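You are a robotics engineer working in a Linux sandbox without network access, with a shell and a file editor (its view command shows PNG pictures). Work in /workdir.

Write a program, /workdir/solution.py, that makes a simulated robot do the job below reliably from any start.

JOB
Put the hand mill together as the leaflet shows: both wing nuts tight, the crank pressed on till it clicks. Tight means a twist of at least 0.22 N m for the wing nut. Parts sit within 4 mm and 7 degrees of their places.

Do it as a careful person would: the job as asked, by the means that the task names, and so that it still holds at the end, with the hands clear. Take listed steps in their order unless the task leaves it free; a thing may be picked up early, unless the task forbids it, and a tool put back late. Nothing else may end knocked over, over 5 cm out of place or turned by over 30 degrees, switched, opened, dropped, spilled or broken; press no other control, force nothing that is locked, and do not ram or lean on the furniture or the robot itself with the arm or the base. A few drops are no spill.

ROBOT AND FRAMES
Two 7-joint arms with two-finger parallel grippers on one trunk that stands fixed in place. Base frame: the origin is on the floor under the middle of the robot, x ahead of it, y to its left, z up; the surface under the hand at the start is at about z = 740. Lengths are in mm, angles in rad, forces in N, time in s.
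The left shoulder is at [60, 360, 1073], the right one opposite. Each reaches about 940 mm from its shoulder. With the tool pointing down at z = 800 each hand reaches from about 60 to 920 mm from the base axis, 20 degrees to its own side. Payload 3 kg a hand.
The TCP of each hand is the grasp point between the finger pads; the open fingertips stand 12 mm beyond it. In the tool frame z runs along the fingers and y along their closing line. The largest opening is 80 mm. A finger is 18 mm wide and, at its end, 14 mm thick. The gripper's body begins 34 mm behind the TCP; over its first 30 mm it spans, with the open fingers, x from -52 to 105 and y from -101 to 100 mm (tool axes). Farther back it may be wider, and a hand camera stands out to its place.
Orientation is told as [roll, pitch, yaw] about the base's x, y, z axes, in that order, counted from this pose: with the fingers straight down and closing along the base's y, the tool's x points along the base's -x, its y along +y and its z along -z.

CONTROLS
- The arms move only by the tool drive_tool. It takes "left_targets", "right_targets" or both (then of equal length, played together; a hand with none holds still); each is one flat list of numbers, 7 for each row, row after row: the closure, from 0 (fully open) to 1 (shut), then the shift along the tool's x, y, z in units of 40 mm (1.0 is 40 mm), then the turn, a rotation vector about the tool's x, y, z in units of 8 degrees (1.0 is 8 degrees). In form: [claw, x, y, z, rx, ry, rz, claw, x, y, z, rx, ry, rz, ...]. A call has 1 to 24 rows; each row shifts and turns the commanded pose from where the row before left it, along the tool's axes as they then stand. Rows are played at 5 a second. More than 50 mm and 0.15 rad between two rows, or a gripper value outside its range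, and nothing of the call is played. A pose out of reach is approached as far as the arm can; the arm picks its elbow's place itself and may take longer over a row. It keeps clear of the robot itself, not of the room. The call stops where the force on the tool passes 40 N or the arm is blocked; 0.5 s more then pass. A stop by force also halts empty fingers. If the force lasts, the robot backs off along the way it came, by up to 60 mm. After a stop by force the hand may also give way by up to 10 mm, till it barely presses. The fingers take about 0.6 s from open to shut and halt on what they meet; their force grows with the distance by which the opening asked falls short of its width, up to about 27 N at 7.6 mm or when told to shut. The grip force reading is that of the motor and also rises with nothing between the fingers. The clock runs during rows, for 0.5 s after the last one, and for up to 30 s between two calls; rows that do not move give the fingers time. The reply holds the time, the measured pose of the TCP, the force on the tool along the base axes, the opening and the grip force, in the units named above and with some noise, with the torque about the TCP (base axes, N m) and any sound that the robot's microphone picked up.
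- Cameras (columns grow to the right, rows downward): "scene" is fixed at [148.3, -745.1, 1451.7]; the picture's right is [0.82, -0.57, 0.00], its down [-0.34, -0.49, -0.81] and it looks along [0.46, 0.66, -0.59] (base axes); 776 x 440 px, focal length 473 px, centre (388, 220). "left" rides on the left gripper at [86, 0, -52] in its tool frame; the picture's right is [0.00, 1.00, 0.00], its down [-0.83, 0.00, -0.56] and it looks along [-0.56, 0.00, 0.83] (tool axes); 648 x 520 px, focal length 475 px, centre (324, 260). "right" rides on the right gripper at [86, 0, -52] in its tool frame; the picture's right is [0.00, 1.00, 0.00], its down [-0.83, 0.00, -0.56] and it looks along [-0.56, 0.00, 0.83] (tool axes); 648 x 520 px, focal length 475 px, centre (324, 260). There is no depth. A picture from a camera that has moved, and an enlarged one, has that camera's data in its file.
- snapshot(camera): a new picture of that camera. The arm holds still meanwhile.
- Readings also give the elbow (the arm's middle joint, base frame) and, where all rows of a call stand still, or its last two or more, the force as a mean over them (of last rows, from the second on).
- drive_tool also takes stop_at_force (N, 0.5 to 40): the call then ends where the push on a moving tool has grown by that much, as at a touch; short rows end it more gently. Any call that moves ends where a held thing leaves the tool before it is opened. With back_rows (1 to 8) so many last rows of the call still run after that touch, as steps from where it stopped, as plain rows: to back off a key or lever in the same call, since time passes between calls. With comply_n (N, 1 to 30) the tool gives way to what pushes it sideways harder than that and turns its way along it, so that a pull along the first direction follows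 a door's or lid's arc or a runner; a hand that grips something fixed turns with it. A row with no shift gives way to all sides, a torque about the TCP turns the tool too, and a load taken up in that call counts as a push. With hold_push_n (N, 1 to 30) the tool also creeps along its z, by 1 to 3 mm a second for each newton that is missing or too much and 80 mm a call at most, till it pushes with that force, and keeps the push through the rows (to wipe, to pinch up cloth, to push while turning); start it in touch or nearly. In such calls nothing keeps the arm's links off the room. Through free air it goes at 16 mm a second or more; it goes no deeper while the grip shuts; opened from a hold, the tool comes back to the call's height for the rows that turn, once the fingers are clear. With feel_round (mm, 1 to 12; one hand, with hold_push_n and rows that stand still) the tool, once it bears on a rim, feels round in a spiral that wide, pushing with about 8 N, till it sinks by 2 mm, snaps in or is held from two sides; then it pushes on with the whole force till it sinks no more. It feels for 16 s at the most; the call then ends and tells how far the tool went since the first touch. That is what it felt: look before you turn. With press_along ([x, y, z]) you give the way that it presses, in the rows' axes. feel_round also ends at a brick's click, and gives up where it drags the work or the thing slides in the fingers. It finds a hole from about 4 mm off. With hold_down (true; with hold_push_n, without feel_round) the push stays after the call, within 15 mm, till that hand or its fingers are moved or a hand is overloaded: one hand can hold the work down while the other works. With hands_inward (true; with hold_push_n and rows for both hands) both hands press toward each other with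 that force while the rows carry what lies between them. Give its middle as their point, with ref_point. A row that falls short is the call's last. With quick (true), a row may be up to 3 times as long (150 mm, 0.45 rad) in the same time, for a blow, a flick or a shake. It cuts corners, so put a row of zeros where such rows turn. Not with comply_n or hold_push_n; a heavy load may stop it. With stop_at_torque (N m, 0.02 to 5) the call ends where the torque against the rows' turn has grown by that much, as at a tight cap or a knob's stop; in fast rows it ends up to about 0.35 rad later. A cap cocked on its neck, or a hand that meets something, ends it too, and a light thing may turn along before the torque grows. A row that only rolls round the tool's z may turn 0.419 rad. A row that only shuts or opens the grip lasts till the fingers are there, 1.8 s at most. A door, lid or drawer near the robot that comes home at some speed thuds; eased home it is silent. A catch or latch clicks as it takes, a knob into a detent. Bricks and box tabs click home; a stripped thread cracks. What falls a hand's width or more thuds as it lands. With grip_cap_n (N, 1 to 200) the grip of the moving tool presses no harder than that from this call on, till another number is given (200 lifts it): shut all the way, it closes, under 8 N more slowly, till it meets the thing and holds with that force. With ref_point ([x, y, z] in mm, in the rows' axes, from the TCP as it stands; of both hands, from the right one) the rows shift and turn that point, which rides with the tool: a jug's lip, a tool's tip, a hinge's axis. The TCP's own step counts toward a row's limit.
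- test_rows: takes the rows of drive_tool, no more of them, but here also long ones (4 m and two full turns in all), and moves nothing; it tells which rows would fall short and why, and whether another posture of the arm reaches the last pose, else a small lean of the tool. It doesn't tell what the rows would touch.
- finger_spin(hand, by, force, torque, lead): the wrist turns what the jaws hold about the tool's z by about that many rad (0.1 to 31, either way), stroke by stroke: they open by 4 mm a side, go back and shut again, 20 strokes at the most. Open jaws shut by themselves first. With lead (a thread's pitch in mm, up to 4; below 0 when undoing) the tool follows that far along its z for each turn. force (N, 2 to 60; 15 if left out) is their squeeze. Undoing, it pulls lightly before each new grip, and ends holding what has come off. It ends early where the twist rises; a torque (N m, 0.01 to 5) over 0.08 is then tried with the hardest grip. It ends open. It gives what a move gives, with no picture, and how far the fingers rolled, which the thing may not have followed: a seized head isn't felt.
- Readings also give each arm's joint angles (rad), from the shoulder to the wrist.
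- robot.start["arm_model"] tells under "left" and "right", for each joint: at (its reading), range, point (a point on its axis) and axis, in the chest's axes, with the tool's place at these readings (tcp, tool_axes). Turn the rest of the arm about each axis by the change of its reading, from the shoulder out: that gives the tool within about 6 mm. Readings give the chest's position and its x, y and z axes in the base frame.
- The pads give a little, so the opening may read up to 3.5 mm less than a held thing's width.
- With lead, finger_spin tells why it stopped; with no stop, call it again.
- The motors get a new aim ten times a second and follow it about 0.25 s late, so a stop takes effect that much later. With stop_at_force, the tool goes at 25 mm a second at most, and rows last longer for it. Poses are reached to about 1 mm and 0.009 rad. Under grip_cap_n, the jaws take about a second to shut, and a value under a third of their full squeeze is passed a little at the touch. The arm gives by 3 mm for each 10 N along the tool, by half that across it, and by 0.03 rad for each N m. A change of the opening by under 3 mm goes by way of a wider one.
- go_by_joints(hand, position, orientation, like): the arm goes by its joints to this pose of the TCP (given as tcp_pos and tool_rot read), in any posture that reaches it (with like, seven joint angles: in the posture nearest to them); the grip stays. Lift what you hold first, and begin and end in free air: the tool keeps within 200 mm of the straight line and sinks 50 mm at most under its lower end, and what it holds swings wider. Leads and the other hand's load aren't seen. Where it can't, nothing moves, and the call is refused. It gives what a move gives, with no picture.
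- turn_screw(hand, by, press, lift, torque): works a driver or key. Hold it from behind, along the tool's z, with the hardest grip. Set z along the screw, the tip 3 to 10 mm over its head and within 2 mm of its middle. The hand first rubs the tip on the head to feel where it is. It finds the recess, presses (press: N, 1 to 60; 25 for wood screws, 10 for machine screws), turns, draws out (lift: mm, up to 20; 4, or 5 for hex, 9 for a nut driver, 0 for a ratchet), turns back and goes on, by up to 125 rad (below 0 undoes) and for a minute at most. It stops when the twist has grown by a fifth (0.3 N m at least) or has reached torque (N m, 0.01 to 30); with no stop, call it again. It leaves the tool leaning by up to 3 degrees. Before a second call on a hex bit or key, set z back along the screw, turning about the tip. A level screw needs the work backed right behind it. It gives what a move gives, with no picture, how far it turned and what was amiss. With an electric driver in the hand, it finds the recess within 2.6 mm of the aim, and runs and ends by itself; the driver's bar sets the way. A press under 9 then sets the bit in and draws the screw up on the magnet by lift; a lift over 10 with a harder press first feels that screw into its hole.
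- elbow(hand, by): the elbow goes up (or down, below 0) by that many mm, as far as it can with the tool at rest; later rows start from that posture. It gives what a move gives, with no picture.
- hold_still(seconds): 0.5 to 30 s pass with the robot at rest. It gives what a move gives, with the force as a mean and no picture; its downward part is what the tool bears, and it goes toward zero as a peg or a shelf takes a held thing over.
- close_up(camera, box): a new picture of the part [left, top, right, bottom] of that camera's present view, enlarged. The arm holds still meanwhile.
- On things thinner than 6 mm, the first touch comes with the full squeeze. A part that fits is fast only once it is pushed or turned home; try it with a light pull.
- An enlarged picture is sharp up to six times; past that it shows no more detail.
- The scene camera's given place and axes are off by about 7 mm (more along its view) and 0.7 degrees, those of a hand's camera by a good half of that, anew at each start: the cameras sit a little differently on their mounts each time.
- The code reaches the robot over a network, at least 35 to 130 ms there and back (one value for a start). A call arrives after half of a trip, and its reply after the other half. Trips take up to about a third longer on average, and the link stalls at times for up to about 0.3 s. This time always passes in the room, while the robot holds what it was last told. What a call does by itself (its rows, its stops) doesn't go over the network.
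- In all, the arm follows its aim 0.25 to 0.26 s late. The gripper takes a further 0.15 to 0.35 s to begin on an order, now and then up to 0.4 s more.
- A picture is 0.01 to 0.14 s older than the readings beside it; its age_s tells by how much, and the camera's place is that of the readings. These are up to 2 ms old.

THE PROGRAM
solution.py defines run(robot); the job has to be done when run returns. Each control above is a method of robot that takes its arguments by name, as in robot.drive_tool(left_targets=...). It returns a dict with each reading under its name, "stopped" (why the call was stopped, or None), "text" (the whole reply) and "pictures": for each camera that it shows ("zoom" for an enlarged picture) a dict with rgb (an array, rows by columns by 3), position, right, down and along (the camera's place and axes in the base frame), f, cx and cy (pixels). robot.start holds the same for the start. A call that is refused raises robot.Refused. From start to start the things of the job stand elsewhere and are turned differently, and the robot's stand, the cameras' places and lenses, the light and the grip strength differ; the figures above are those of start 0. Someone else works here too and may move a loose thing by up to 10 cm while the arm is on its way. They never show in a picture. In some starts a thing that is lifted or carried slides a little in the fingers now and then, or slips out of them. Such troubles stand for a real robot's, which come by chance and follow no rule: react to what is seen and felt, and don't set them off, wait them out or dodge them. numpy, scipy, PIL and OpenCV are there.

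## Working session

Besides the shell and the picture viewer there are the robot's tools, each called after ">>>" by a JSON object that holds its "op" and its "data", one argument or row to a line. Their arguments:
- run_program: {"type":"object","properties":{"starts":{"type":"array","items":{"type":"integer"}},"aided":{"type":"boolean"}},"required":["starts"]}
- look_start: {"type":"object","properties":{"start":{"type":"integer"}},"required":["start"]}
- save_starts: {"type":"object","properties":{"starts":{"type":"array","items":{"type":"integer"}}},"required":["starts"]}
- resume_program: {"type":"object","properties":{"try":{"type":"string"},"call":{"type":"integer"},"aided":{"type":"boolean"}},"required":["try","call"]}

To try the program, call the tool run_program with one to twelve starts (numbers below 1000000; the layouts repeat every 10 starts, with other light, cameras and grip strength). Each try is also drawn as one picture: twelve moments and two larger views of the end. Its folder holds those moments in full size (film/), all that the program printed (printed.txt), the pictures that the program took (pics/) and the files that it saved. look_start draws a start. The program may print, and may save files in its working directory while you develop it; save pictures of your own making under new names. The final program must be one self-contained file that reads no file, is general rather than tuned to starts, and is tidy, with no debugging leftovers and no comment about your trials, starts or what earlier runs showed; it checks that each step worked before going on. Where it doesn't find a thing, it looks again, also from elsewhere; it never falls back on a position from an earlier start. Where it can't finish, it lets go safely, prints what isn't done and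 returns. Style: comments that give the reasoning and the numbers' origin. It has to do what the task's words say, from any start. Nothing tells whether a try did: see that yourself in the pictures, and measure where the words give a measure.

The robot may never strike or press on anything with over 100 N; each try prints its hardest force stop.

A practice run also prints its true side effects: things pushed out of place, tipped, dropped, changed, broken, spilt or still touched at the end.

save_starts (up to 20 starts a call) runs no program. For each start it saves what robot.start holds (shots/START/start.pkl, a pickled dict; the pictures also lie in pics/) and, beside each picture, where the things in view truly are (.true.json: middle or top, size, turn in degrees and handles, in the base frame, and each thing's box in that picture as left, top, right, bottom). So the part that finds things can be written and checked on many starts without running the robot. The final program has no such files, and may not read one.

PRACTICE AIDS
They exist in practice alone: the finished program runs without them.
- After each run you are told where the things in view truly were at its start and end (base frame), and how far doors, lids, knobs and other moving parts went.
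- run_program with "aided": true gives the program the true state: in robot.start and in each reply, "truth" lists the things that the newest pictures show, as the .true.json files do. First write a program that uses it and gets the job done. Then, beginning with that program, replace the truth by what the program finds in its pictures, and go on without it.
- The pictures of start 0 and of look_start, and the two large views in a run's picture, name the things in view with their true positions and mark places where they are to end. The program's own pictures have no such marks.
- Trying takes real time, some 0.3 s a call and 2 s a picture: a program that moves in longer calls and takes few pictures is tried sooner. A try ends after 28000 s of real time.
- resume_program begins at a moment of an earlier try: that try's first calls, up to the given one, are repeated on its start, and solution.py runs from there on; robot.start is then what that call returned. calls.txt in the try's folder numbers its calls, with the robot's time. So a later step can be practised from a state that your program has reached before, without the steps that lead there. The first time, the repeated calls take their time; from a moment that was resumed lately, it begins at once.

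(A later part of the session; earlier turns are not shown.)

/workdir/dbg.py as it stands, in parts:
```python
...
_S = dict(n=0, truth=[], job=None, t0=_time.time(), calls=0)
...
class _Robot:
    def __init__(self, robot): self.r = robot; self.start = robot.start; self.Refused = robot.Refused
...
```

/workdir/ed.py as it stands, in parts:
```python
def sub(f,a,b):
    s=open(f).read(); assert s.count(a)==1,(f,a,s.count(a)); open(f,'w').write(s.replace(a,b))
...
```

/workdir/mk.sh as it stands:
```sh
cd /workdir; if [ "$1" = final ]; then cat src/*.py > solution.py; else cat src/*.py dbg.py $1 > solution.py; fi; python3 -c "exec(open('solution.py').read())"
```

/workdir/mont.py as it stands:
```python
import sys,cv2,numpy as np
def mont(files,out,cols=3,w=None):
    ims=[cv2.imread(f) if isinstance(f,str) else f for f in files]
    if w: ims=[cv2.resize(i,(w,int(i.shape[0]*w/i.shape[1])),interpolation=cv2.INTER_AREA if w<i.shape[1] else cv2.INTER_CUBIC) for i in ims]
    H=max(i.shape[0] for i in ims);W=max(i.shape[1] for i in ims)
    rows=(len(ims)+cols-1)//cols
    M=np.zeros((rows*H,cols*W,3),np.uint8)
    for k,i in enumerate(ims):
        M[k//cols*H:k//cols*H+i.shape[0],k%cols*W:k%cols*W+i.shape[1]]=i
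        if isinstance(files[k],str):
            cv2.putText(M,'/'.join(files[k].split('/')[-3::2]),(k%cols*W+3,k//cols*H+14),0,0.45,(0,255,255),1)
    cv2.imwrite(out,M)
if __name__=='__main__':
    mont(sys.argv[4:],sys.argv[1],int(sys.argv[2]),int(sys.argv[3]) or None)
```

```bash
cd /workdir && cat src/70_job.py; cat dbg.py; cat drops.py; cat ed.py
```

```text
# ----------------------------------------------------------------------------
# The job.
# ----------------------------------------------------------------------------
TRIES = 15
TIGHT = 0.32  # N m; 0.22 is asked for, and the rest is margin for the reading's noise
# Where to try next, across the axis, if a part is stopped at its entry; its holes have 0.5 mm of play.
FEELS = [(0, 0), (0, 0), (0.8, 0), (-0.8, 0), (0, 0.8), (0, -0.8), (1.2, 1.2), (-1.2, -1.2), (1.2, -1.2), (-1.2, 1.2)]


class Job(Bench):
    def watch(self, part):
        """Brings the other hand's camera to where it sees the part go on."""
        observer = self.other(self.arms[part.side])
        target, heading, dip, reach = part.watch
        goal = viewpoint(apply(self.mill.pose, target), heading, dip, reach)
        if distance(observer.tool, goal) > 5:
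            self.put_back(observer)
            observer.jaws(80)
            self.travel(observer, goal)

    def both_views(self, arm, part):
        """From the side of each hand; one view alone tells little about the depth along it."""
        return [self.look(arm), self.look(self.other(arm), part.middle, part.shape.size / 2 + 35)]

    def offset(self, part):
        """How far out along its axis a part is from its home, and how far off that axis (mm, rad)."""
        T = inverse(self.home(part)) @ part.pose
        return T[1, 3], norm(T[[0, 2], 3]), angle_between(T[:3, 1], Y)

    def inspect(self, arm, part):
        """Measures a part that has been let go on the mill."""
        self.watch(part)
        guesses = [self.home(part, self.offset(part)[0]) @ seat for seat in part.seats]
        share = self.best_fit(part, guesses, guesses[0], [1, 4, 1, 0.03, 0.2, 0.03], self.both_views(arm, part))
        if share < part.seen or self.offset(part)[0] < -4.5:  # it cannot be that much deeper than its home
            part.lost()
            raise Setback(f"the {part.name} is not on the mill")

    def slide_on(self, arm, part):
        """Brings the held part along its axis onto the mill, to where it can be let go."""
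        def tool(offset, aside=(0, 0)):
            return arm.carrying(self.home(part, offset, arm.grip.roll) @ pose((aside[0], 0, aside[1])))

        self.travel(arm, tool(part.entry + 16))
        self.watch(part)
        for aside in FEELS:
            for standoff in (10, 5, 5):
                if not self.measure(arm, self.both_views(arm, part)):
                    raise Setback(f"the {part.name} cannot be made out in the fingers")
                offset, off_axis, tilt = self.offset(part)
                if part.entry + 1 < offset < part.entry + 11 and off_axis < 1 and tilt < 0.02:
                    break
                arm.move(tool(part.entry + standoff), step=5, stop_at_force=part.force)
                arm.settle(tool(part.entry + standoff))
            if self.offset(part)[2] > 0.08:
                self.put_back(arm)
                raise Setback(f"the {part.name} sat too askew in the fingers to be lined up")
            arm.settle(tool(part.entry + 2.5, aside), near=0.25)
            arm.heard = ""
            arm.move(tool(part.release, aside), step=4, stop_at_force=part.force)
            if self.offset(part)[0] < part.release + part.leeway:
                return
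            arm.move(tool(part.entry + 6), step=4)
        raise Setback(f"the {part.name} does not go on")

    def push_home(self, arm, part):
        """Pushes a part on with the fingertips.  The hand leans by 30 degrees, so that their
        edge leads, 14 mm ahead of the TCP and 6 mm under it."""
        back, height, opening = part.push
        upright = self.home(part)

        def tool(offset):
            return upright @ pose((0, offset + back + 13.8, height + 6), axes_from(leaning(np.pi / 6), Y))

        arm.jaws(opening)
        for force in (10, 15, 20):
            start = tool(self.offset(part)[0] + 10)
            self.travel(arm, start)
            arm.settle(start, near=0.7)
            arm.move(tool(-5), step=4, stop_at_force=force)
            offset = (arm.tool - tool(0))[:3, 3] @ upright[:3, 1]
            part.pose = self.home(part, max(offset, 0))
            arm.move(tool(offset + 15), step=8)
            if offset < 2:
                break
        arm.move(backed(arm.tool, 40), step=12)

    def turn_nut(self, arm, nut, angle, **options):
        """Turns the hand about the stud; an angle above 0 is clockwise."""
        seat = self.home(nut)
        riding = inverse(seat) @ arm.tool
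        angles = np.linspace(0, angle, int(np.ceil(abs(angle) / 0.135)) + 1)[1:]
        return arm.follow([rolled(seat, -a) @ riding for a in angles], **options)

    def nut_roll(self, nut, way):
        """How far a direction is turned clockwise about the stud from straight up."""
        x, _, z = self.home(nut)[:3, :3].T @ way
        return 1.2 + wrap(np.arctan2(-x, z) - 1.2)

    def grip_nut(self, arm, nut, offset, roll):
        """Turns the open hand, well off the bridge, till the wings are between the fingers, and grips the hub."""
        def tool(roll, back):
            return backed(self.home(nut, offset, -roll) @ nut.grips[0].pose, back)

        now = self.nut_roll(nut, arm.tool[:3, 0])
        arm.move(tool(now, 14), step=8)
        arm.follow([tool(angle, 14) for angle in np.linspace(now, roll, int(abs(roll - now) / 0.13) + 2)[1:]])
        nut.pose = self.home(nut, offset, -roll)
        arm.move(tool(roll, 2), step=5, stop_at_force=6)
        arm.settle(tool(roll, 2), near=0.5)
        arm.jaws(0)
        if abs(arm.opening - nut.grips[0].width) > 3:
            self.let_go(arm, nut.span)
            raise Setback("the wing nut is not between the fingers")

    def tighten(self, arm, nut):
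        """Half a turn at a time: then the wings are between the fingers again for the next grip."""
        axis, grip = self.home(nut)[:3, 1], nut.grips[0]

        def roll():
            return self.nut_roll(nut, arm.tool[:3, 0])

        if not arm.held:
            self.let_go(arm, nut.span)
            self.travel(arm, backed(self.home(nut) @ grip.pose, 55))
            self.inspect(arm, nut)
            self.grip_nut(arm, nut, self.offset(nut)[0], self.nut_roll(nut, nut.pose[:3, 2]) % np.pi)
        offset = min(self.offset(nut)[0], nut.thread)
        arm.held = None  # the stud holds it from here on
        for _ in range(22):
            seated = not self.turn_nut(arm, nut, max(np.pi - max(roll() - 0.3, 0), 0.1),
                                       hold_push_n=4, stop_at_torque=0.12)
            offset = 0 if seated and offset < 2 else max(offset - 0.5, 0)
            while seated and roll() < 3.7:
                self.turn_nut(arm, nut, 0.08)
                if arm.reading("torque") @ axis > TIGHT - 0.05 and arm.twist(axis) > TIGHT:
                    return self.let_go(arm, nut.span)
            arm.jaws(nut.span)
            # On a seated nut the hub slips till the wings lie against the fingers' edges, 0.5 rad behind.
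            self.grip_nut(arm, nut, offset, roll() - np.pi - 0.3 * seated)
        self.let_go(arm, nut.span)
        raise Setback("the wing nut does not get tight")

    def crank_arcs(self, crank, grip, room):
        """The tool's clear ways round from the crank's level position till it hangs.  The handle
        turns between the pads; only at the end the hand leans along, away from where the handle is headed."""
        level = self.home(crank, 0, grip.roll)
        down = np.pi / 2 * np.sign(level[2, 2])
        for whole, short in itertools.product((down, -3 * down), (0, 0.4)):
            angles = np.linspace(0, whole - short * np.sign(whole), int(abs(whole) / 0.08))
            poses = []
            for angle in angles[1:]:
                lean = np.sign(whole) * max(0.45 - abs(angles[-1] - angle) / 2, 0)
                handle = apply(rolled(level, angle), (95, 0, 0)) - apply(rolled(level, lean), (95, 0, 0))
                poses.append((shifted(rolled(level, lean) @ grip.pose, handle), rolled(level, angle)))
            if all(min(room.gap(tool, grip.opening), room.gap_of(crank, T)) > 8 for tool, T in poses):
                yield [tool for tool, _ in poses]

    def in_cranks_way(self, thing):
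        crank = self.parts[6]
        if crank.done or thing.name == "crank":
            return False
        return not any(self.crank_arcs(crank, crank.grips[1], Room([thing], self.table)))

    def caught(self, arm, crank):
        """Tries the crank's catch with a light pull.  That also draws back the auger, which has
        given way by its end play."""
        way = self.home(crank)[:3, 1]
        for _ in range(12):
            arm.move(shifted(arm.tool, way * 1.5))
            if arm.force() @ way < -3:
                arm.move(shifted(arm.tool, -way * 1))
                return True
        return False

    def finish_crank(self, arm, crank):
        if not (re.search("snap|click", arm.heard) and self.caught(arm, crank)):
            arm.move(arm.carrying(self.home(crank, crank.entry + 10, arm.grip.roll)), step=4, stop_at_force=crank.force)
            crank.on_mill = False
            raise Setback("the crank did not click")
        # Let go as it is, it would swing; so it is led down in a light grip.
        room = Room(self.known(self.mill, *(part for part in self.parts if part.on_mill)), self.table)
        start = inverse(self.home(crank, 0, arm.grip.roll) @ arm.grip.pose) @ arm.tool
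        arm.held = None
        for poses in self.crank_arcs(crank, arm.grip, room):
            poses = [tool @ start for tool in poses]
            if arm.reaches(poses):
                arm.jaws(0, grip_cap_n=GENTLE)
                arm.follow(poses)
                break
        arm.jaws(arm.grip.width + crank.slack, grip_cap_n=200)
        self.let_go(arm, arm.grip.width + crank.slack)
        crank.pose = self.home(crank, 0, np.pi / 2)

    def look_on_mill(self, arm, part):
        """A part that slipped when it was lined up with its place may have stayed on the mill."""
        offset, off_axis, _ = self.offset(part.last_seen)
        if off_axis < 25 and offset < part.entry + 80 * isinstance(part, Hopper):
            part.pose = self.home(part, min(offset, part.entry - 4))
            self.let_go(arm, arm.grip.opening)
            with contextlib.suppress(Setback):
                self.inspect(arm, part)
                part.on_mill = not isinstance(part, Hopper) or self.is_home(part)

    def is_home(self, part):
        offset, off_axis, tilt = self.offset(part)
        return np.hypot(offset, off_axis) < 3.5 and tilt < 0.1

    def fetch(self, arm, part):
        """Picks a part up for mounting.  If it lies badly for that, it is moved or stood up first."""
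        for _ in range(4):
            if self.pick(arm, part, to_mount=True):
                return
            self.set_aside(part)
        raise Setback(f"the {part.name} does not come to lie so that it can be mounted")

    def mount(self, part):
        arm = self.arms[part.side]
        if part.pose is None:
            self.look_on_mill(arm, part)
        if not part.on_mill:
            if not (arm.held is part and arm.grip.roll is not None):
                self.fetch(arm, part)
            self.slide_on(arm, part)
            part.on_mill = True
        if isinstance(part, WingNut):
            self.tighten(arm, part)
        elif isinstance(part, Crank) and arm.held:
            self.finish_crank(arm, part)
        elif arm.held:
            self.let_go(arm, arm.grip.width + part.slack)
        if part.push:
            self.push_home(arm, part)
        self.inspect(arm, part)
        if not self.is_home(part):
            part.on_mill = not isinstance(part, Hopper)  # the others can be pushed on; this one is lifted off again
            raise Setback(f"the {part.name} is not home")
        part.done = True

    def in_the_way(self, part):
        """Whether a part could not be gripped any more once the parts before it are on the mill."""
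        before = self.parts[:self.parts.index(part)]
        things = [*self.known(part, *before), *(other.at(self.home(other, 0, np.pi / 2 * isinstance(other, Crank)))
                                                for other in before)]
        return not self.holds(self.arms[part.side], part, Room(things, self.table), True) or self.in_cranks_way(part)

    def make_room(self, part):
        if part.pose is None:
            self.find(self.arms[part.side], part)
        if self.arms[part.side].held is part or self.in_the_way(part):
            self.set_aside(part)

    def persist(self, step, *what):
        """Tries a step again and again; after two tries with the same grip, from a new one."""
        for tries in range(TRIES):
            try:
                if tries and tries % 2 == 0:
                    for arm in self.arms.values():
                        if not (arm.held and arm.held.on_mill):
                            self.put_back(arm)
                            self.park(arm)
                return step(*what)
            except Setback as setback:
                if tries == TRIES - 1:
                    raise
                print(f"Trying again: {setback}.")

    def assemble(self):
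        first_views = [self.view(self.arms[side], self.robot.start["pictures"][side]) for side in ("right", "left")]
        self.persist(self.find_mill, first_views)
        self.persist(self.survey)
        for part in self.parts[3:]:
            self.persist(self.make_room, part)
        *inner, near_nut, far_nut, crank, hopper = self.parts
        # The second nut draws the bridge on, so the first is tried again after it.
        for part in (*inner, near_nut, far_nut, near_nut, crank, hopper):
            self.persist(self.mount, part)

    def clear_hands(self):
        """Takes the hands away.  What is still held is left on the mill, put on a free place or,
        failing that, lowered onto what lies under it."""
        for arm in self.arms.values():
            with contextlib.suppress(Setback, self.robot.Refused):
                if arm.held and not arm.held.on_mill:
                    self.put_back(arm)
            with contextlib.suppress(Setback, self.robot.Refused):
                if arm.held and not arm.held.on_mill:
                    arm.move(shifted(arm.tool, Z * (self.table - arm.held.bottom - 3)), step=4, stop_at_force=3)
                if arm.held:
                    self.let_go(arm, arm.grip.width + arm.held.slack)
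            with contextlib.suppress(Setback, self.robot.Refused):
                self.park(arm)


def run(robot):
    job = Job(robot)
    try:
        job.assemble()
    except (Setback, robot.Refused) as setback:
        print(f"Stopped: {setback}.")
    job.clear_hands()
    missing = [part.name for part in job.parts if not part.done]
    print("Not done: " + ", ".join(missing) if missing else "Done: the mill is put together.")


# ======================= development harness (not part of the final program) =======================
import time as _time, traceback as _tb, pickle as _pickle
np.set_printoptions(precision=1, suppress=True, linewidth=200)
_log = open('log.txt', 'w'); _print = print
def print(*a): _print(*a, file=_log, flush=True)
_S = dict(n=0, truth=[], job=None, t0=_time.time(), calls=0)
def _t(): return '[%4.0f #%d]' % (_S['job'].arms['left'].readings['time_s'], _S['calls'])
def _draw(view, things, tag):
    im = np.clip(np.exp(view.log) - 10, 0, 255).astype(np.uint8)[:, :, ::-1].copy()
    for t in things:
        for u, v in view.edge_points(t, [o for o in _S['job'].known() if o is not t and o.name != t.name or (o.name == 'wing nut' and o is not t)])[1]:
            cv2.circle(im, (int(u * 16), int(v * 16)), 10, (0, 255, 0), -1, cv2.LINE_AA, 4)
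    _S['n'] += 1
    cv2.imwrite('d%03d_%s.jpg' % (_S['n'], tag.replace(' ', '')), im)
    return _S['n']
def _truth(thing):
    c = [t for t in _S['truth'] if thing.name.split()[0] in t['name']] if thing.name != 'mill' and thing.pose is not None else []
    if not c: return ''
    t = min(c, key=lambda t: norm(vec(*t['centre']) - thing.middle))
    return ' err%s tilt%s' % (thing.middle - t['centre'], t['tilt'])
class _Robot:
    def __init__(self, robot): self.r = robot; self.start = robot.start; self.Refused = robot.Refused
    def __getattr__(self, name):
        def call(**k):
            _S['calls'] += 1
            if _S["calls"] > 3000 or _time.time() - _S['t0'] > 4200: raise RuntimeError('dev cap')
            r = getattr(self.r, name)(**k)
            if r.get('truth'): _S['truth'] = r['truth']
            if name == 'test_rows' and 'every row' not in r['text'] and _S.get('lastreach') != _t()[:5]: _S['lastreach'] = _t()[:5]; print('      reach:', re.sub(r'row [\d, ]+\(', '(', r['text'])[:110].replace('\n', ' '))
            if name == 'drive_tool':
                side = 'left' if 'left_targets' in k else 'right'
                h = re.findall('heard: .*', r['text'])
                h += re.findall('.*leant.*', r['text'])
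                if h or (r['stopped'] and not re.search('as much as was asked|by the amount asked', r['stopped'])):
                    print('    ', _t(), 'STOP', str(r['stopped'])[:250], h, np.array(r[side + '_force']), np.array(r[side + '_tcp_pos']), r[side + '_opening'])
            return r
        return call
def _wrap(cls, name, after=None, before=None):
    f = getattr(cls, name)
    def g(self, *a, **k):
        if before: before(self, *a, **k)
        r = f(self, *a, **k)
        if after: after(self, r, *a, **k)
        return r
    setattr(cls, name, g)
_fit = fit
def fit(views, loose, *a, **k):
    _S['share'] = _fit(views, loose, *a, **k); return _S['share']
_init = Job.__init__
def _i(self, robot): _S['job'] = self; _init(self, robot)
Job.__init__ = _i
def _sight(self, r, view, thing, **k):
    if r and not _S.get('quiet'): print(_t(), 'saw', thing.name, thing.middle, 's%.2f' % _S.pop('sc', 0), _truth(thing), _draw(view, [thing], thing.name))
    elif not r and not _S.get('quiet'): print(_t(), 'no', thing.name, 's%.2f' % _S.pop('sc', 0), _draw(view, [], 'no' + thing.name))
_wrap(Bench, 'sight', _sight)
_wrap(Bench, 'rate', lambda self, r, *a: _S.update(sc=max(_S.get('sc', 0), r[0])))
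def _ex(self, r, arm, view, p):
    print(_t(), 'examine', p.name, r, 's%.2f' % _S.pop('sc', 0), _S['bf'], *([p.middle, 'tilt %.0f' % np.degrees(angle_between(p.pose[:3, 1], Z)), _truth(p)] if r else []), [_draw(v, [p] if r else [], 'ex' + p.name) for v in (_S['views'] if _S['bf'] else [view])]); _S['bf'] = ''
_wrap(Bench, 'examine', _ex)
def _sv(self, r):
    _S['quiet'] = 0
    print(_t(), 'survey', '; '.join('%s %s' % (t.name, t.middle.round().astype(int)) for t in self.known(self.mill)))
_wrap(Bench, 'survey', _sv, lambda self: _S.update(quiet=1))
_wrap(Bench, 'find_mill', lambda self, r, v: print(_t(), 'mill', self.mill.pose[:3, 3], turn_vector(self.mill.pose[:3, :3]) * 1e3, 'e%.2f' % _S['share'][0], [np.r_[a.camera.mount[:3, 3], turn_vector(a.camera.mount[:3, :3]) * 1e3] for a in self.arms.values()]))
def _ms(self, r, arm, views):
    p = arm.held; e = arm.grip.pose @ arm.hold; T = inverse(self.home(p, 0, arm.grip.roll or 0)) @ p.pose
    print(_t(), ' held', p.name, _S['bf'], 'slide', e[:3, 3], turn_vector(e[:3, :3]) * 1e3, 'rel', T[:3, 3], turn_vector(T[:3, :3]) * 1e3, _truth(p), [_draw(v, [p, self.mill], 'held' + p.name) for v in views]); _S['bf'] = ''
_wrap(Bench, 'measure', _ms)
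_S['bf'] = ''
_wrap(Bench, 'best_fit', lambda self, r, part, g, fr, sl, views: _S.update(bf=_S['bf'] + 'e%.2f ' % r, views=views))
_wrap(Bench, 'feel_mills_height', lambda self, r, arm: print(_t(), 'felt %.1f -> %.1f' % (r, self.mill.pose[2, 3] + r)))
_insp = Job.inspect
def _inspect(self, arm, p):
    try: _insp(self, arm, p)
    finally:
        print(_t(), ' inspect', p.name, _S['bf'], *([np.array(self.offset(p)) * (1, 1, 1e3), _truth(p)] if p.pose is not None else []), [_draw(v, [p] if p.pose is not None else [], 'insp' + p.name) for v in _S['views']]); _S['bf'] = ''
Job.inspect = _inspect
_wrap(Arm, 'force', lambda self, r: print(_t(), '   force', r, self.tool[:3, 3], self.opening))
_wrap(Part, 'lost', before=lambda self: print(_t(), 'LOST', self.name, self.middle, [(t['centre'], t['tilt'], t['yaw']) for t in _S['truth'] if self.name.split()[0] in t['name']]))
_wrap(Bench, 'pick', lambda self, r, arm, part, to_mount: print(_t(), 'pick', part.name, r, arm.opening, (part.grips + [arm.grip]).index(arm.grip) if r else ''))
def _shut(self, r):
    if not r or isinstance(_S['picking'], WingNut) and tilt_of(_S['picking'].pose) > .3:
        l, y = swing_and_twist(self.tool[:3, :3], 0); print(_t(), '   shut', r, 'lean', 100 * (turn(-Z * y) @ l)[:2], 'h %.1f' % (_S['job'].room(self).height(self.tool, self.opening) - 2.5), 'F', self.reading('force'), self.opening, 'want %.1f cost %.1f' % (_S['grip'].width, _S['grip'].cost))
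_wrap(Arm, 'shut', _shut)
_wrap(Bench, 'hover', lambda self, r, arm, part, m: _S.update(picking=part, grip=r))
_wrap(Bench, 'put_down', lambda self, r, *a: print(_t(), 'put down'))
_mv = Arm.move
def _move(self, *g, **k):
    r = _mv(self, *g, **k)
    if 'stop_at_force' in k and (not r or _S.get('v')):
        print(_t(), '   touch', self.side, 'left', (g[-1][:3, 3] - self.tool[:3, 3]), 'F', self.reading('force'), 'w', self.opening)
    return r
Arm.move = _move
_wrap(Job, 'slide_on', lambda self, r, arm, p: print(_t(), 'on', p.name, np.array(self.offset(p)) * (1, 1, 1e3)))
_wrap(Job, 'push_home', lambda self, r, arm, p: print(_t(), 'pushed', p.name, np.array(self.offset(p))))
_wrap(Arm, 'twist', lambda self, r, axis: print(_t(), '   twist %.2f' % r, self.opening))
def _tn(self, r, arm, nut, angle, **k):
    if k and (not r or _S.get('v')): print(_t(), '   stroke', r, 'roll %.2f' % self.nut_roll(nut, arm.tool[:3, 0]), apply(inverse(self.home(nut)), arm.tool[:3, 3]), arm.reading('force'), 'T%.2f' % arm.reading('torque')[1], arm.opening)
_wrap(Job, 'turn_nut', _tn)
_wrap(Job, 'mount', lambda self, r, p: print(_t(), '== DONE', p.name, 'real %.0f' % (_time.time() - _S['t0'])))
_run = run
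def run(robot):
    try: _run(_Robot(robot))
    except Exception: print(_tb.format_exc())
    _print(''.join(l for l in open('log.txt') if l.startswith(('Trying', 'Stopped', 'Not done', 'Done', 'Traceback', 'RuntimeError')))[-600:])

_wrap(Bench, 'shove', lambda self, r, p: print(_t(), 'shove', p.name, r))
def _persist(self, step, *what):
    last = []
    for tries in range(TRIES):
        try:
            if tries and tries % 2 == 0:
                for arm in self.arms.values():
                    if not (arm.held and arm.held.on_mill):
                        self.put_back(arm); self.park(arm)
            return step(*what)
        except Setback as setback:
            last.append(str(setback))
            if tries == TRIES - 1 or (len(last) > 1 and len(set(last[-2:])) == 1 and re.search('not to be seen|got at', last[-1])): raise
            print(f"Trying again: {setback}.")
Job.persist = _persist


# dev: the test itself opens the fingers on parts again and again, to practise the recovery
_getattr = _Robot.__getattr__
def _ga(self, name):
    call = _getattr(self, name)
    if name != 'drive_tool': return call
    def drive(**k):
        j = _S['job']; rng = _S.setdefault('rng', np.random.default_rng(int(self.start['pictures']['left']['rgb'].sum()) + SEED))
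        key = 'left_targets' if 'left_targets' in k else 'right_targets'; arm = j.arms[key[:-8]]
        if arm.held and _S.get('drop') is not None:
            n = len(k[key]) // 7
            if _S['drop'] < n:
                m = max(int(_S['drop']), 1); _S['drop'] = None
                r = call(**{**k, key: k[key][:7 * m]})
                c = 1 - min(r[arm.side + '_opening'] + 12, 80) / 80
                call(**{key: [c, 0, 0, 0, 0, 0, 0] * 7})
                print(_t(), 'LET SLIP', arm.held.name, r[arm.side + '_tcp_pos'])
                part, arm.held = arm.held, None
                arm.readings.update(call(**{key: [c, 0, 0, -0.25, 0, 0, 0] * 4})); arm.closure = c
                part.pose = arm.tool @ arm.hold; part.lost(); raise Setback('dev drop')
            _S['drop'] -= n
        return call(**k)
    return drive
_Robot.__getattr__ = _ga
def _take(self, part):
    arm = self.arms[part.side]
    if not (arm.held is part and arm.grip.roll is not None): self.fetch(arm, part)
def _assemble(self):
    self.persist(self.find_mill, [self.view(self.arms[side], self.robot.start["pictures"][side]) for side in ("right", "left")])
    self.persist(self.survey)
    global TRIES
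    TRIES = 8; rng = _S['rng']
    for i, drops in PLAN:
        part = self.parts[i]; arm = self.arms[part.side]
        try:
            for k in range(abs(drops) + 1):
                t0 = arm.readings['time_s']
                self.persist(self._take, part)
                print(_t(), '#### %s in mounting grip after %.0f s' % (part.name, arm.readings['time_s'] - t0))
                if k == abs(drops) or _time.time() - _S['t0'] > LIMIT: break
                try:
                    if drops < 0 and k == 0 and i == 2:
                        T = pose(apply(self.mill.pose, (90, 260, -85)), turn(-X * 0.6))
                        self.travel(arm, arm.carrying(T)); _S['drop'] = 0; arm.follow([arm.tool] * 2)
                    goal = arm.carrying(self.home(part, part.entry + 16, arm.grip.roll))
                    n = len(next(self.room(arm).routes(arm, goal)))
                    _S['drop'] = rng.uniform(2, n * 1.1)
                    self.travel(arm, goal); _S['drop'] = 0; arm.follow([arm.tool] * 2)
                except Setback as e: print('dev:', e); _S['drop'] = None
            if i in MOUNT_THESE: self.persist(self.mount, part)
            else: self.put_back(arm)
        except Setback as e:
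            print(_t(), '#### UNRECOVERED', e)
            if i in MOUNT_THESE: break
        self.park(arm)
Job._take = _take; Job.assemble = _assemble
def sub(f,a,b):
    s=open(f).read(); assert s.count(a)==1,(f,a,s.count(a)); open(f,'w').write(s.replace(a,b))
def between(f,a,b,new):
    s=open(f).read(); i=s.index(a); j=s.index(b,i) if b else len(s); open(f,'w').write(s[:i]+new+s[j:])
G,A,V,R,B,J,P='src/27_grips.py','src/30_arm.py','src/40_vision.py','src/50_room.py','src/60_bench.py','src/70_job.py','src/25_parts.py'
```

```bash
cd /workdir && python3 - <<'E'
from ed import *
sub('dbg.py',"    def __init__(self, robot): self.r = robot; self.start = robot.start; self.Refused = robot.Refused\n",
"""    def __init__(self, robot):
        self.r = robot; self.start = dict(robot.start); self.Refused = robot.Refused
        pics = self.start['pictures'] = dict(self.start.get('pictures') or {})
        for side in ('left', 'right'):
            if side not in pics: pics[side] = robot.snapshot(camera=side)['pictures'][side]
""")
E
(echo "EXPA=[(0.95,15.3),(0.0,9.5)]; SCOOP=True"; cat x_hub.py) > x.py; sh mk.sh x.py
```

```text
(no output)
```

>>> {"op": "resume_program", "data": {
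  "try": "046_start62",
  "call": 273,
  "aided": true
}}

```text
start 62: the program ran to its end; ended at 437 s after 70 calls; force stops 0; side effects: none; picture: runs/048_start62/film.png
truly, at the start (base frame, mm): mill auger middle [611.0, 302.0, 758.0], turned -32.0 degrees; eared grinding plate middle [910.0, 278.0, 787.0], turned 0.0 degrees; hubbed grinding plate middle [910.0, 353.0, 786.0], turned 121.0 degrees; mill bridge middle [746.0, 64.0, 750.0], turned 96.0 degrees; mill hopper middle [809.0, -251.0, 782.0], turned 15.0 degrees; wing nut middle [717.0, 133.0, 751.0], turned 10.0 degrees; wing nut middle [593.0, 109.0, 751.0], turned -99.0 degrees; mill crank middle [589.0, -306.0, 752.0], turned 177.0 degrees
truly, at the end (base frame, mm): mill auger middle [650.0, -79.0, 879.0], turned 1.0 degrees; eared grinding plate middle [650.0, -26.0, 879.0], turned -180.0 degrees; hubbed grinding plate middle [795.0, 267.0, 760.0], turned 95.0 degrees; mill bridge middle [746.0, 64.0, 750.0], turned 96.0 degrees; mill hopper middle [921.0, -100.0, 772.0], turned -113.0 degrees; wing nut middle [717.0, 133.0, 751.0], turned 10.0 degrees; mill crank middle [589.0, -306.0, 752.0], turned 177.0 degrees; leaflet middle [1093.0, 24.0, 873.0], turned -97.0 degrees
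Traceback (most recent call last):
```

```bash
cd /workdir && cat runs/048_start62/log.txt; ls runs/048_start62
```

```text
camera up? [0.8 0.2 0.5]
[ 367 #5] at [730.0, 253.0, 754.0] 180 w 79.8 F [ 0.2  0.2 -0.4] [679.5 249.6 861.7] 1
[ 378 #15] pushed [731.0, 253.0, 754.0] 180 w 79.8 F [-1.7  0.   0.5] [701.  244.8 763.7] 2
[ 379 #17] gentle [731.0, 253.0, 754.0] 180 w 79.7 F [ 0.1  0.1 -0.7] [701.  244.9 763.6] 3
[ 380 #19] gentle2 [731.0, 253.0, 754.0] 180 w 79.7 F [-0.4 -0.2  0.1] [701.  244.9 763.6] 4
[ 381 #21] 12N [731.0, 253.0, 754.0] 180 w 79.1 F [-1.2  0.2  0.2] [700.7 244.8 763.7] 5
     [ 381 #22] STOP stopped in row 4 (left hand): the held thing left the tool; the commanded pose is now the measured one [] [-1.7 -0.1  0.7] [701.6 244.5 775. ] 55.7
[ 383 #23] lifted [744.0, 255.0, 754.0] 180 w 55.7 F [-1.7 -0.1  0.7] [701.6 244.5 775. ] 6
[ 388 #27] at [744.0, 255.0, 754.0] 180 w 80.0 F [ 0.8 -0.1 -0.2] [654.8 234.1 794.2] 7
[ 399 #37] pushed [744.0, 255.0, 754.0] 180 w 80.0 F [ 0.3 -0.6 -0.2] [719.8 249.9 764.4] 8
[ 405 #39] gentle [772.0, 264.0, 754.0] 180 w 0.0 F [-1.8  0.4  1.1] [720.4 249.7 765. ] 9
[ 406 #41] gentle2 [772.0, 264.0, 754.0] 180 w 0.0 F [0.3 0.1 0.1] [720.5 249.6 764.8] 10
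[ 410 #44] at [772.0, 264.0, 754.0] 180 w 79.8 F [ 0.4  0.4 -0.9] [719.8 249.8 824.9] 11
[ 423 #54] under [772.0, 264.0, 754.0] 180 w 44.2 F [-0.4 -0.3  0. ] [726.4 252.  755.4] 12
[ 425 #56] a0.12 [773.0, 264.0, 756.0] 174 w 44.2 F [-0.2  0.6 -0.1] [727.7 253.2 763.3] 13
[ 426 #58] a0.25 [775.0, 265.0, 757.0] 166 w 44.2 F [-0.3  0.9 -0.6] [731.6 254.8 769.6] 14
[ 427 #60] a0.37 [778.0, 265.0, 759.0] 159 w 44.2 F [ 0.  -0.2 -0.6] [735.1 256.1 775.4] 15
[ 428 #62] a0.50 [780.0, 267.0, 760.0] 149 w 44.2 F [ 0.3 -0.5 -0.1] [742.1 255.  779.6] 16
[ 430 #64] a0.62 [783.0, 269.0, 760.0] 144 w 43.9 F [ 0.   0.6 -1.8] [745.8 257.4 785.9] 17
[ 432 #66] in [783.0, 271.0, 760.0] 144 w 44.0 F [ 0.2 -0.5 -0.6] [766.7 264.  768. ] 18
Traceback (most recent call last):
  File "solution.py", line 1943, in run
    try: _run(_Robot(robot))
         ~~~~^^^^^^^^^^^^^^^
  File "solution.py", line 1829, in run
    job.assemble()
    ~~~~~~~~~~~~^^
  File "solution.py", line 2000, in _assemble
    arm.shut(); where('shut')
    ~~~~~~~~^^
  File "solution.py", line 1883, in g
    if after: after(self, r, *a, **k)
              ~~~~~^^^^^^^^^^^^^^^^^^
  File "solution.py", line 1922, in _shut
    if not r or isinstance(_S['picking'], WingNut) and tilt_of(_S['picking'].pose) > .3:
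                           ~~^^^^^^^^^^^
KeyError: 'picking'

calls.txt
d001_at.jpg
d002_pushed.jpg
d003_gentle.jpg
d004_gentle2.jpg
d005_12N.jpg
d006_lifted.jpg
d007_at.jpg
d008_pushed.jpg
d009_gentle.jpg
d010_gentle2.jpg
d011_at.jpg
d012_under.jpg
d013_a0.12.jpg
d014_a0.25.jpg
d015_a0.37.jpg
d016_a0.50.jpg
d017_a0.62.jpg
d018_in.jpg
film
film.png
log.txt
pics
printed.txt
solution.py
```

```bash
cd /workdir && python3 mont.py m.jpg 3 500 runs/048_start62/d012_under.jpg runs/048_start62/d014_a0.25.jpg runs/048_start62/d017_a0.62.jpg runs/048_start62/d018_in.jpg runs/048_start62/d002_pushed.jpg runs/048_start62/d008_pushed.jpg; python3 - <<'E'
from ed import *
sub('dbg.py',"isinstance(_S['picking'], WingNut)","isinstance(_S.get('picking'), WingNut)")
sub('dbg.py',"_S['grip'].width, _S['grip'].cost))","_S['grip'].width, _S['grip'].cost) if _S.get('grip') else '')")
E
(echo "EXPA=[]; SCOOP=True"; cat x_hub.py) > x.py; sh mk.sh x.py
```

```text
(no output)
```

View /workdir/m.jpg

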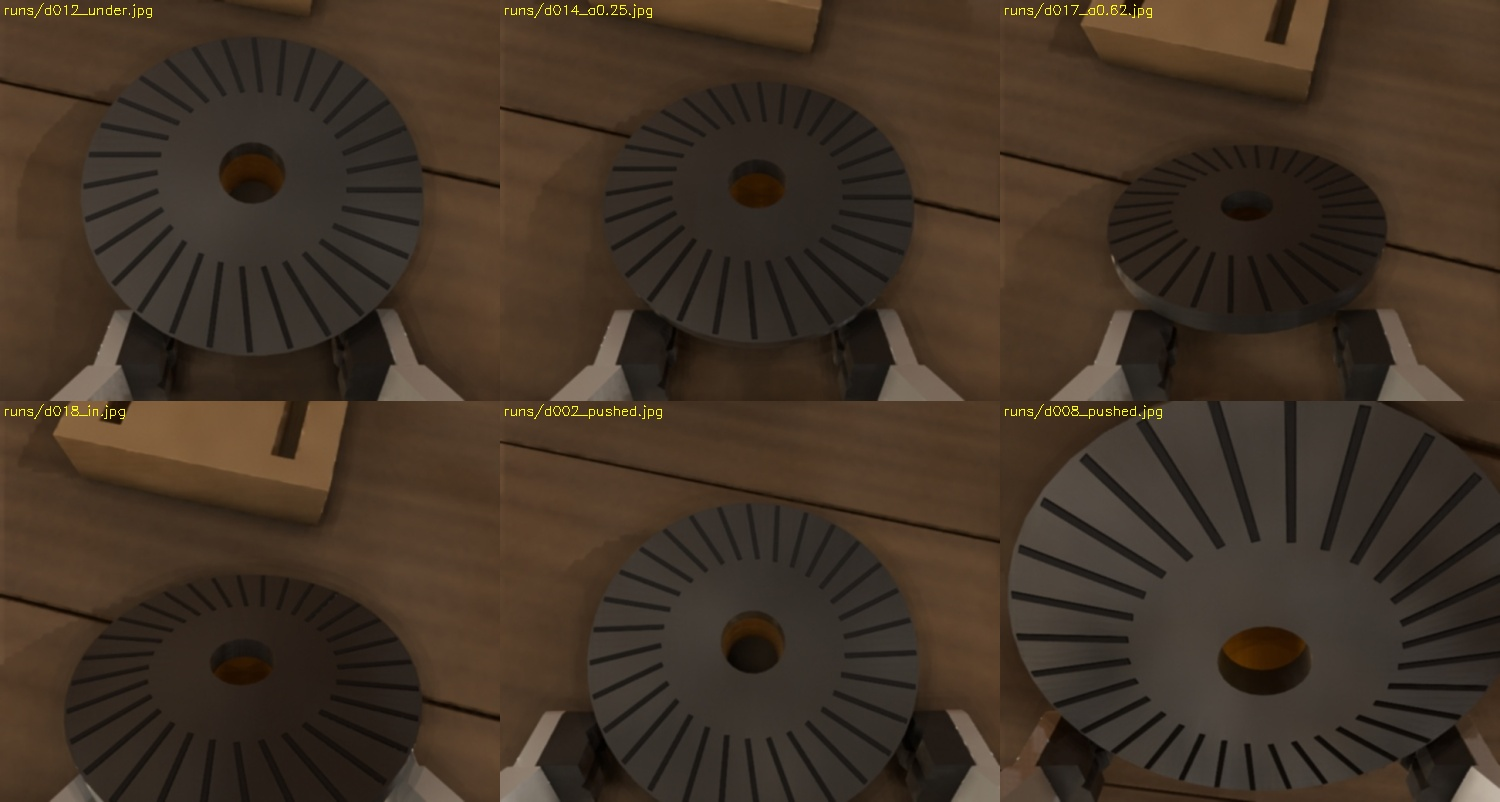

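>>> {"op": "resume_program", "data": {
  "try": "046_start62",
  "call": 273,
  "aided": true
}}

```text
start 62: the program ran to its end; ended at 395 s after 35 calls; force stops 0; side effects: none; picture: runs/049_start62/film.png
truly, at the start (base frame, mm): mill auger middle [611.0, 302.0, 758.0], turned -32.0 degrees; eared grinding plate middle [910.0, 278.0, 787.0], turned 0.0 degrees; hubbed grinding plate middle [910.0, 353.0, 786.0], turned 121.0 degrees; mill bridge middle [746.0, 64.0, 750.0], turned 96.0 degrees; mill hopper middle [809.0, -251.0, 782.0], turned 15.0 degrees; wing nut middle [717.0, 133.0, 751.0], turned 10.0 degrees; wing nut middle [593.0, 109.0, 751.0], turned -99.0 degrees; mill crank middle [589.0, -306.0, 752.0], turned 177.0 degrees
truly, at the end (base frame, mm): mill auger middle [650.0, -79.0, 879.0], turned 1.0 degrees; eared grinding plate middle [650.0, -26.0, 879.0], turned -180.0 degrees; hubbed grinding plate middle [772.0, 261.0, 754.0], turned 90.0 degrees; mill bridge middle [746.0, 64.0, 750.0], turned 96.0 degrees; mill hopper middle [921.0, -100.0, 772.0], turned -113.0 degrees; wing nut middle [717.0, 133.0, 751.0], turned 10.0 degrees; mill crank middle [589.0, -306.0, 752.0], turned 177.0 degrees; leaflet middle [1093.0, 24.0, 873.0], turned -97.0 degrees
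Not done: auger, eared plate, hubbed plate, bridge, wing nut, wing nut, crank, hopper
```

```bash
cd /workdir && cat runs/049_start62/log.txt; python3 mont.py m.jpg 3 500 runs/049_start62/d00[89]*.jpg runs/049_start62/d01*.jpg
```

```text
camera up? [0.9 0.2 0.5]
[ 367 #5] at [730.0, 253.0, 754.0] 180 w 79.8 F [ 0.   0.3 -0.5] [679.3 249.8 861.9] 1
[ 378 #15] under [730.0, 253.0, 754.0] 180 w 44.1 F [-0.4  0.1  0.4] [682.4 240.3 754.8] 2
[ 379 #17] a0.12 [732.0, 254.0, 756.0] 174 w 44.0 F [-0.2  1.  -0.5] [685.9 243.4 763.3] 3
[ 381 #19] a0.25 [734.0, 253.0, 757.0] 167 w 43.9 F [-1.   0.  -0.7] [690.2 241.4 769.6] 4
[ 382 #21] a0.37 [736.0, 254.0, 759.0] 159 w 43.9 F [ 0.7 -0.8  0.5] [694.  244.9 775.9] 5
[ 383 #23] a0.50 [739.0, 255.0, 760.0] 153 w 43.9 F [-0.1  0.2 -0.2] [699.5 245.  779.3] 6
[ 384 #25] a0.62 [741.0, 258.0, 760.0] 144 w 43.9 F [-0.7  0.2 -0.2] [702.9 246.5 785.1] 7
[ 387 #27] in [742.0, 261.0, 760.0] 144 w 44.1 F [ 0.2 -1.  -0.4] [726.2 252.5 767.9] 8
[ 392 #30] shut [755.0, 256.0, 760.0] 144 w 0.0 F [ 0.5 -0.8  0.4] [725.8 252.2 768.3] 9
[ 394 #32] lifted [766.0, 258.0, 765.0] 137 w 0.0 F [ 0.2 -0.5 -0.9] [725.6 252.5 798.2] 10
[ 395 #33]    touch left left [  0.4   0.3 -21.4] F [ 0.5  0.6 -0.8] w 0.0
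Not done: auger, eared plate, hubbed plate, bridge, wing nut, wing nut, crank, hopper
```

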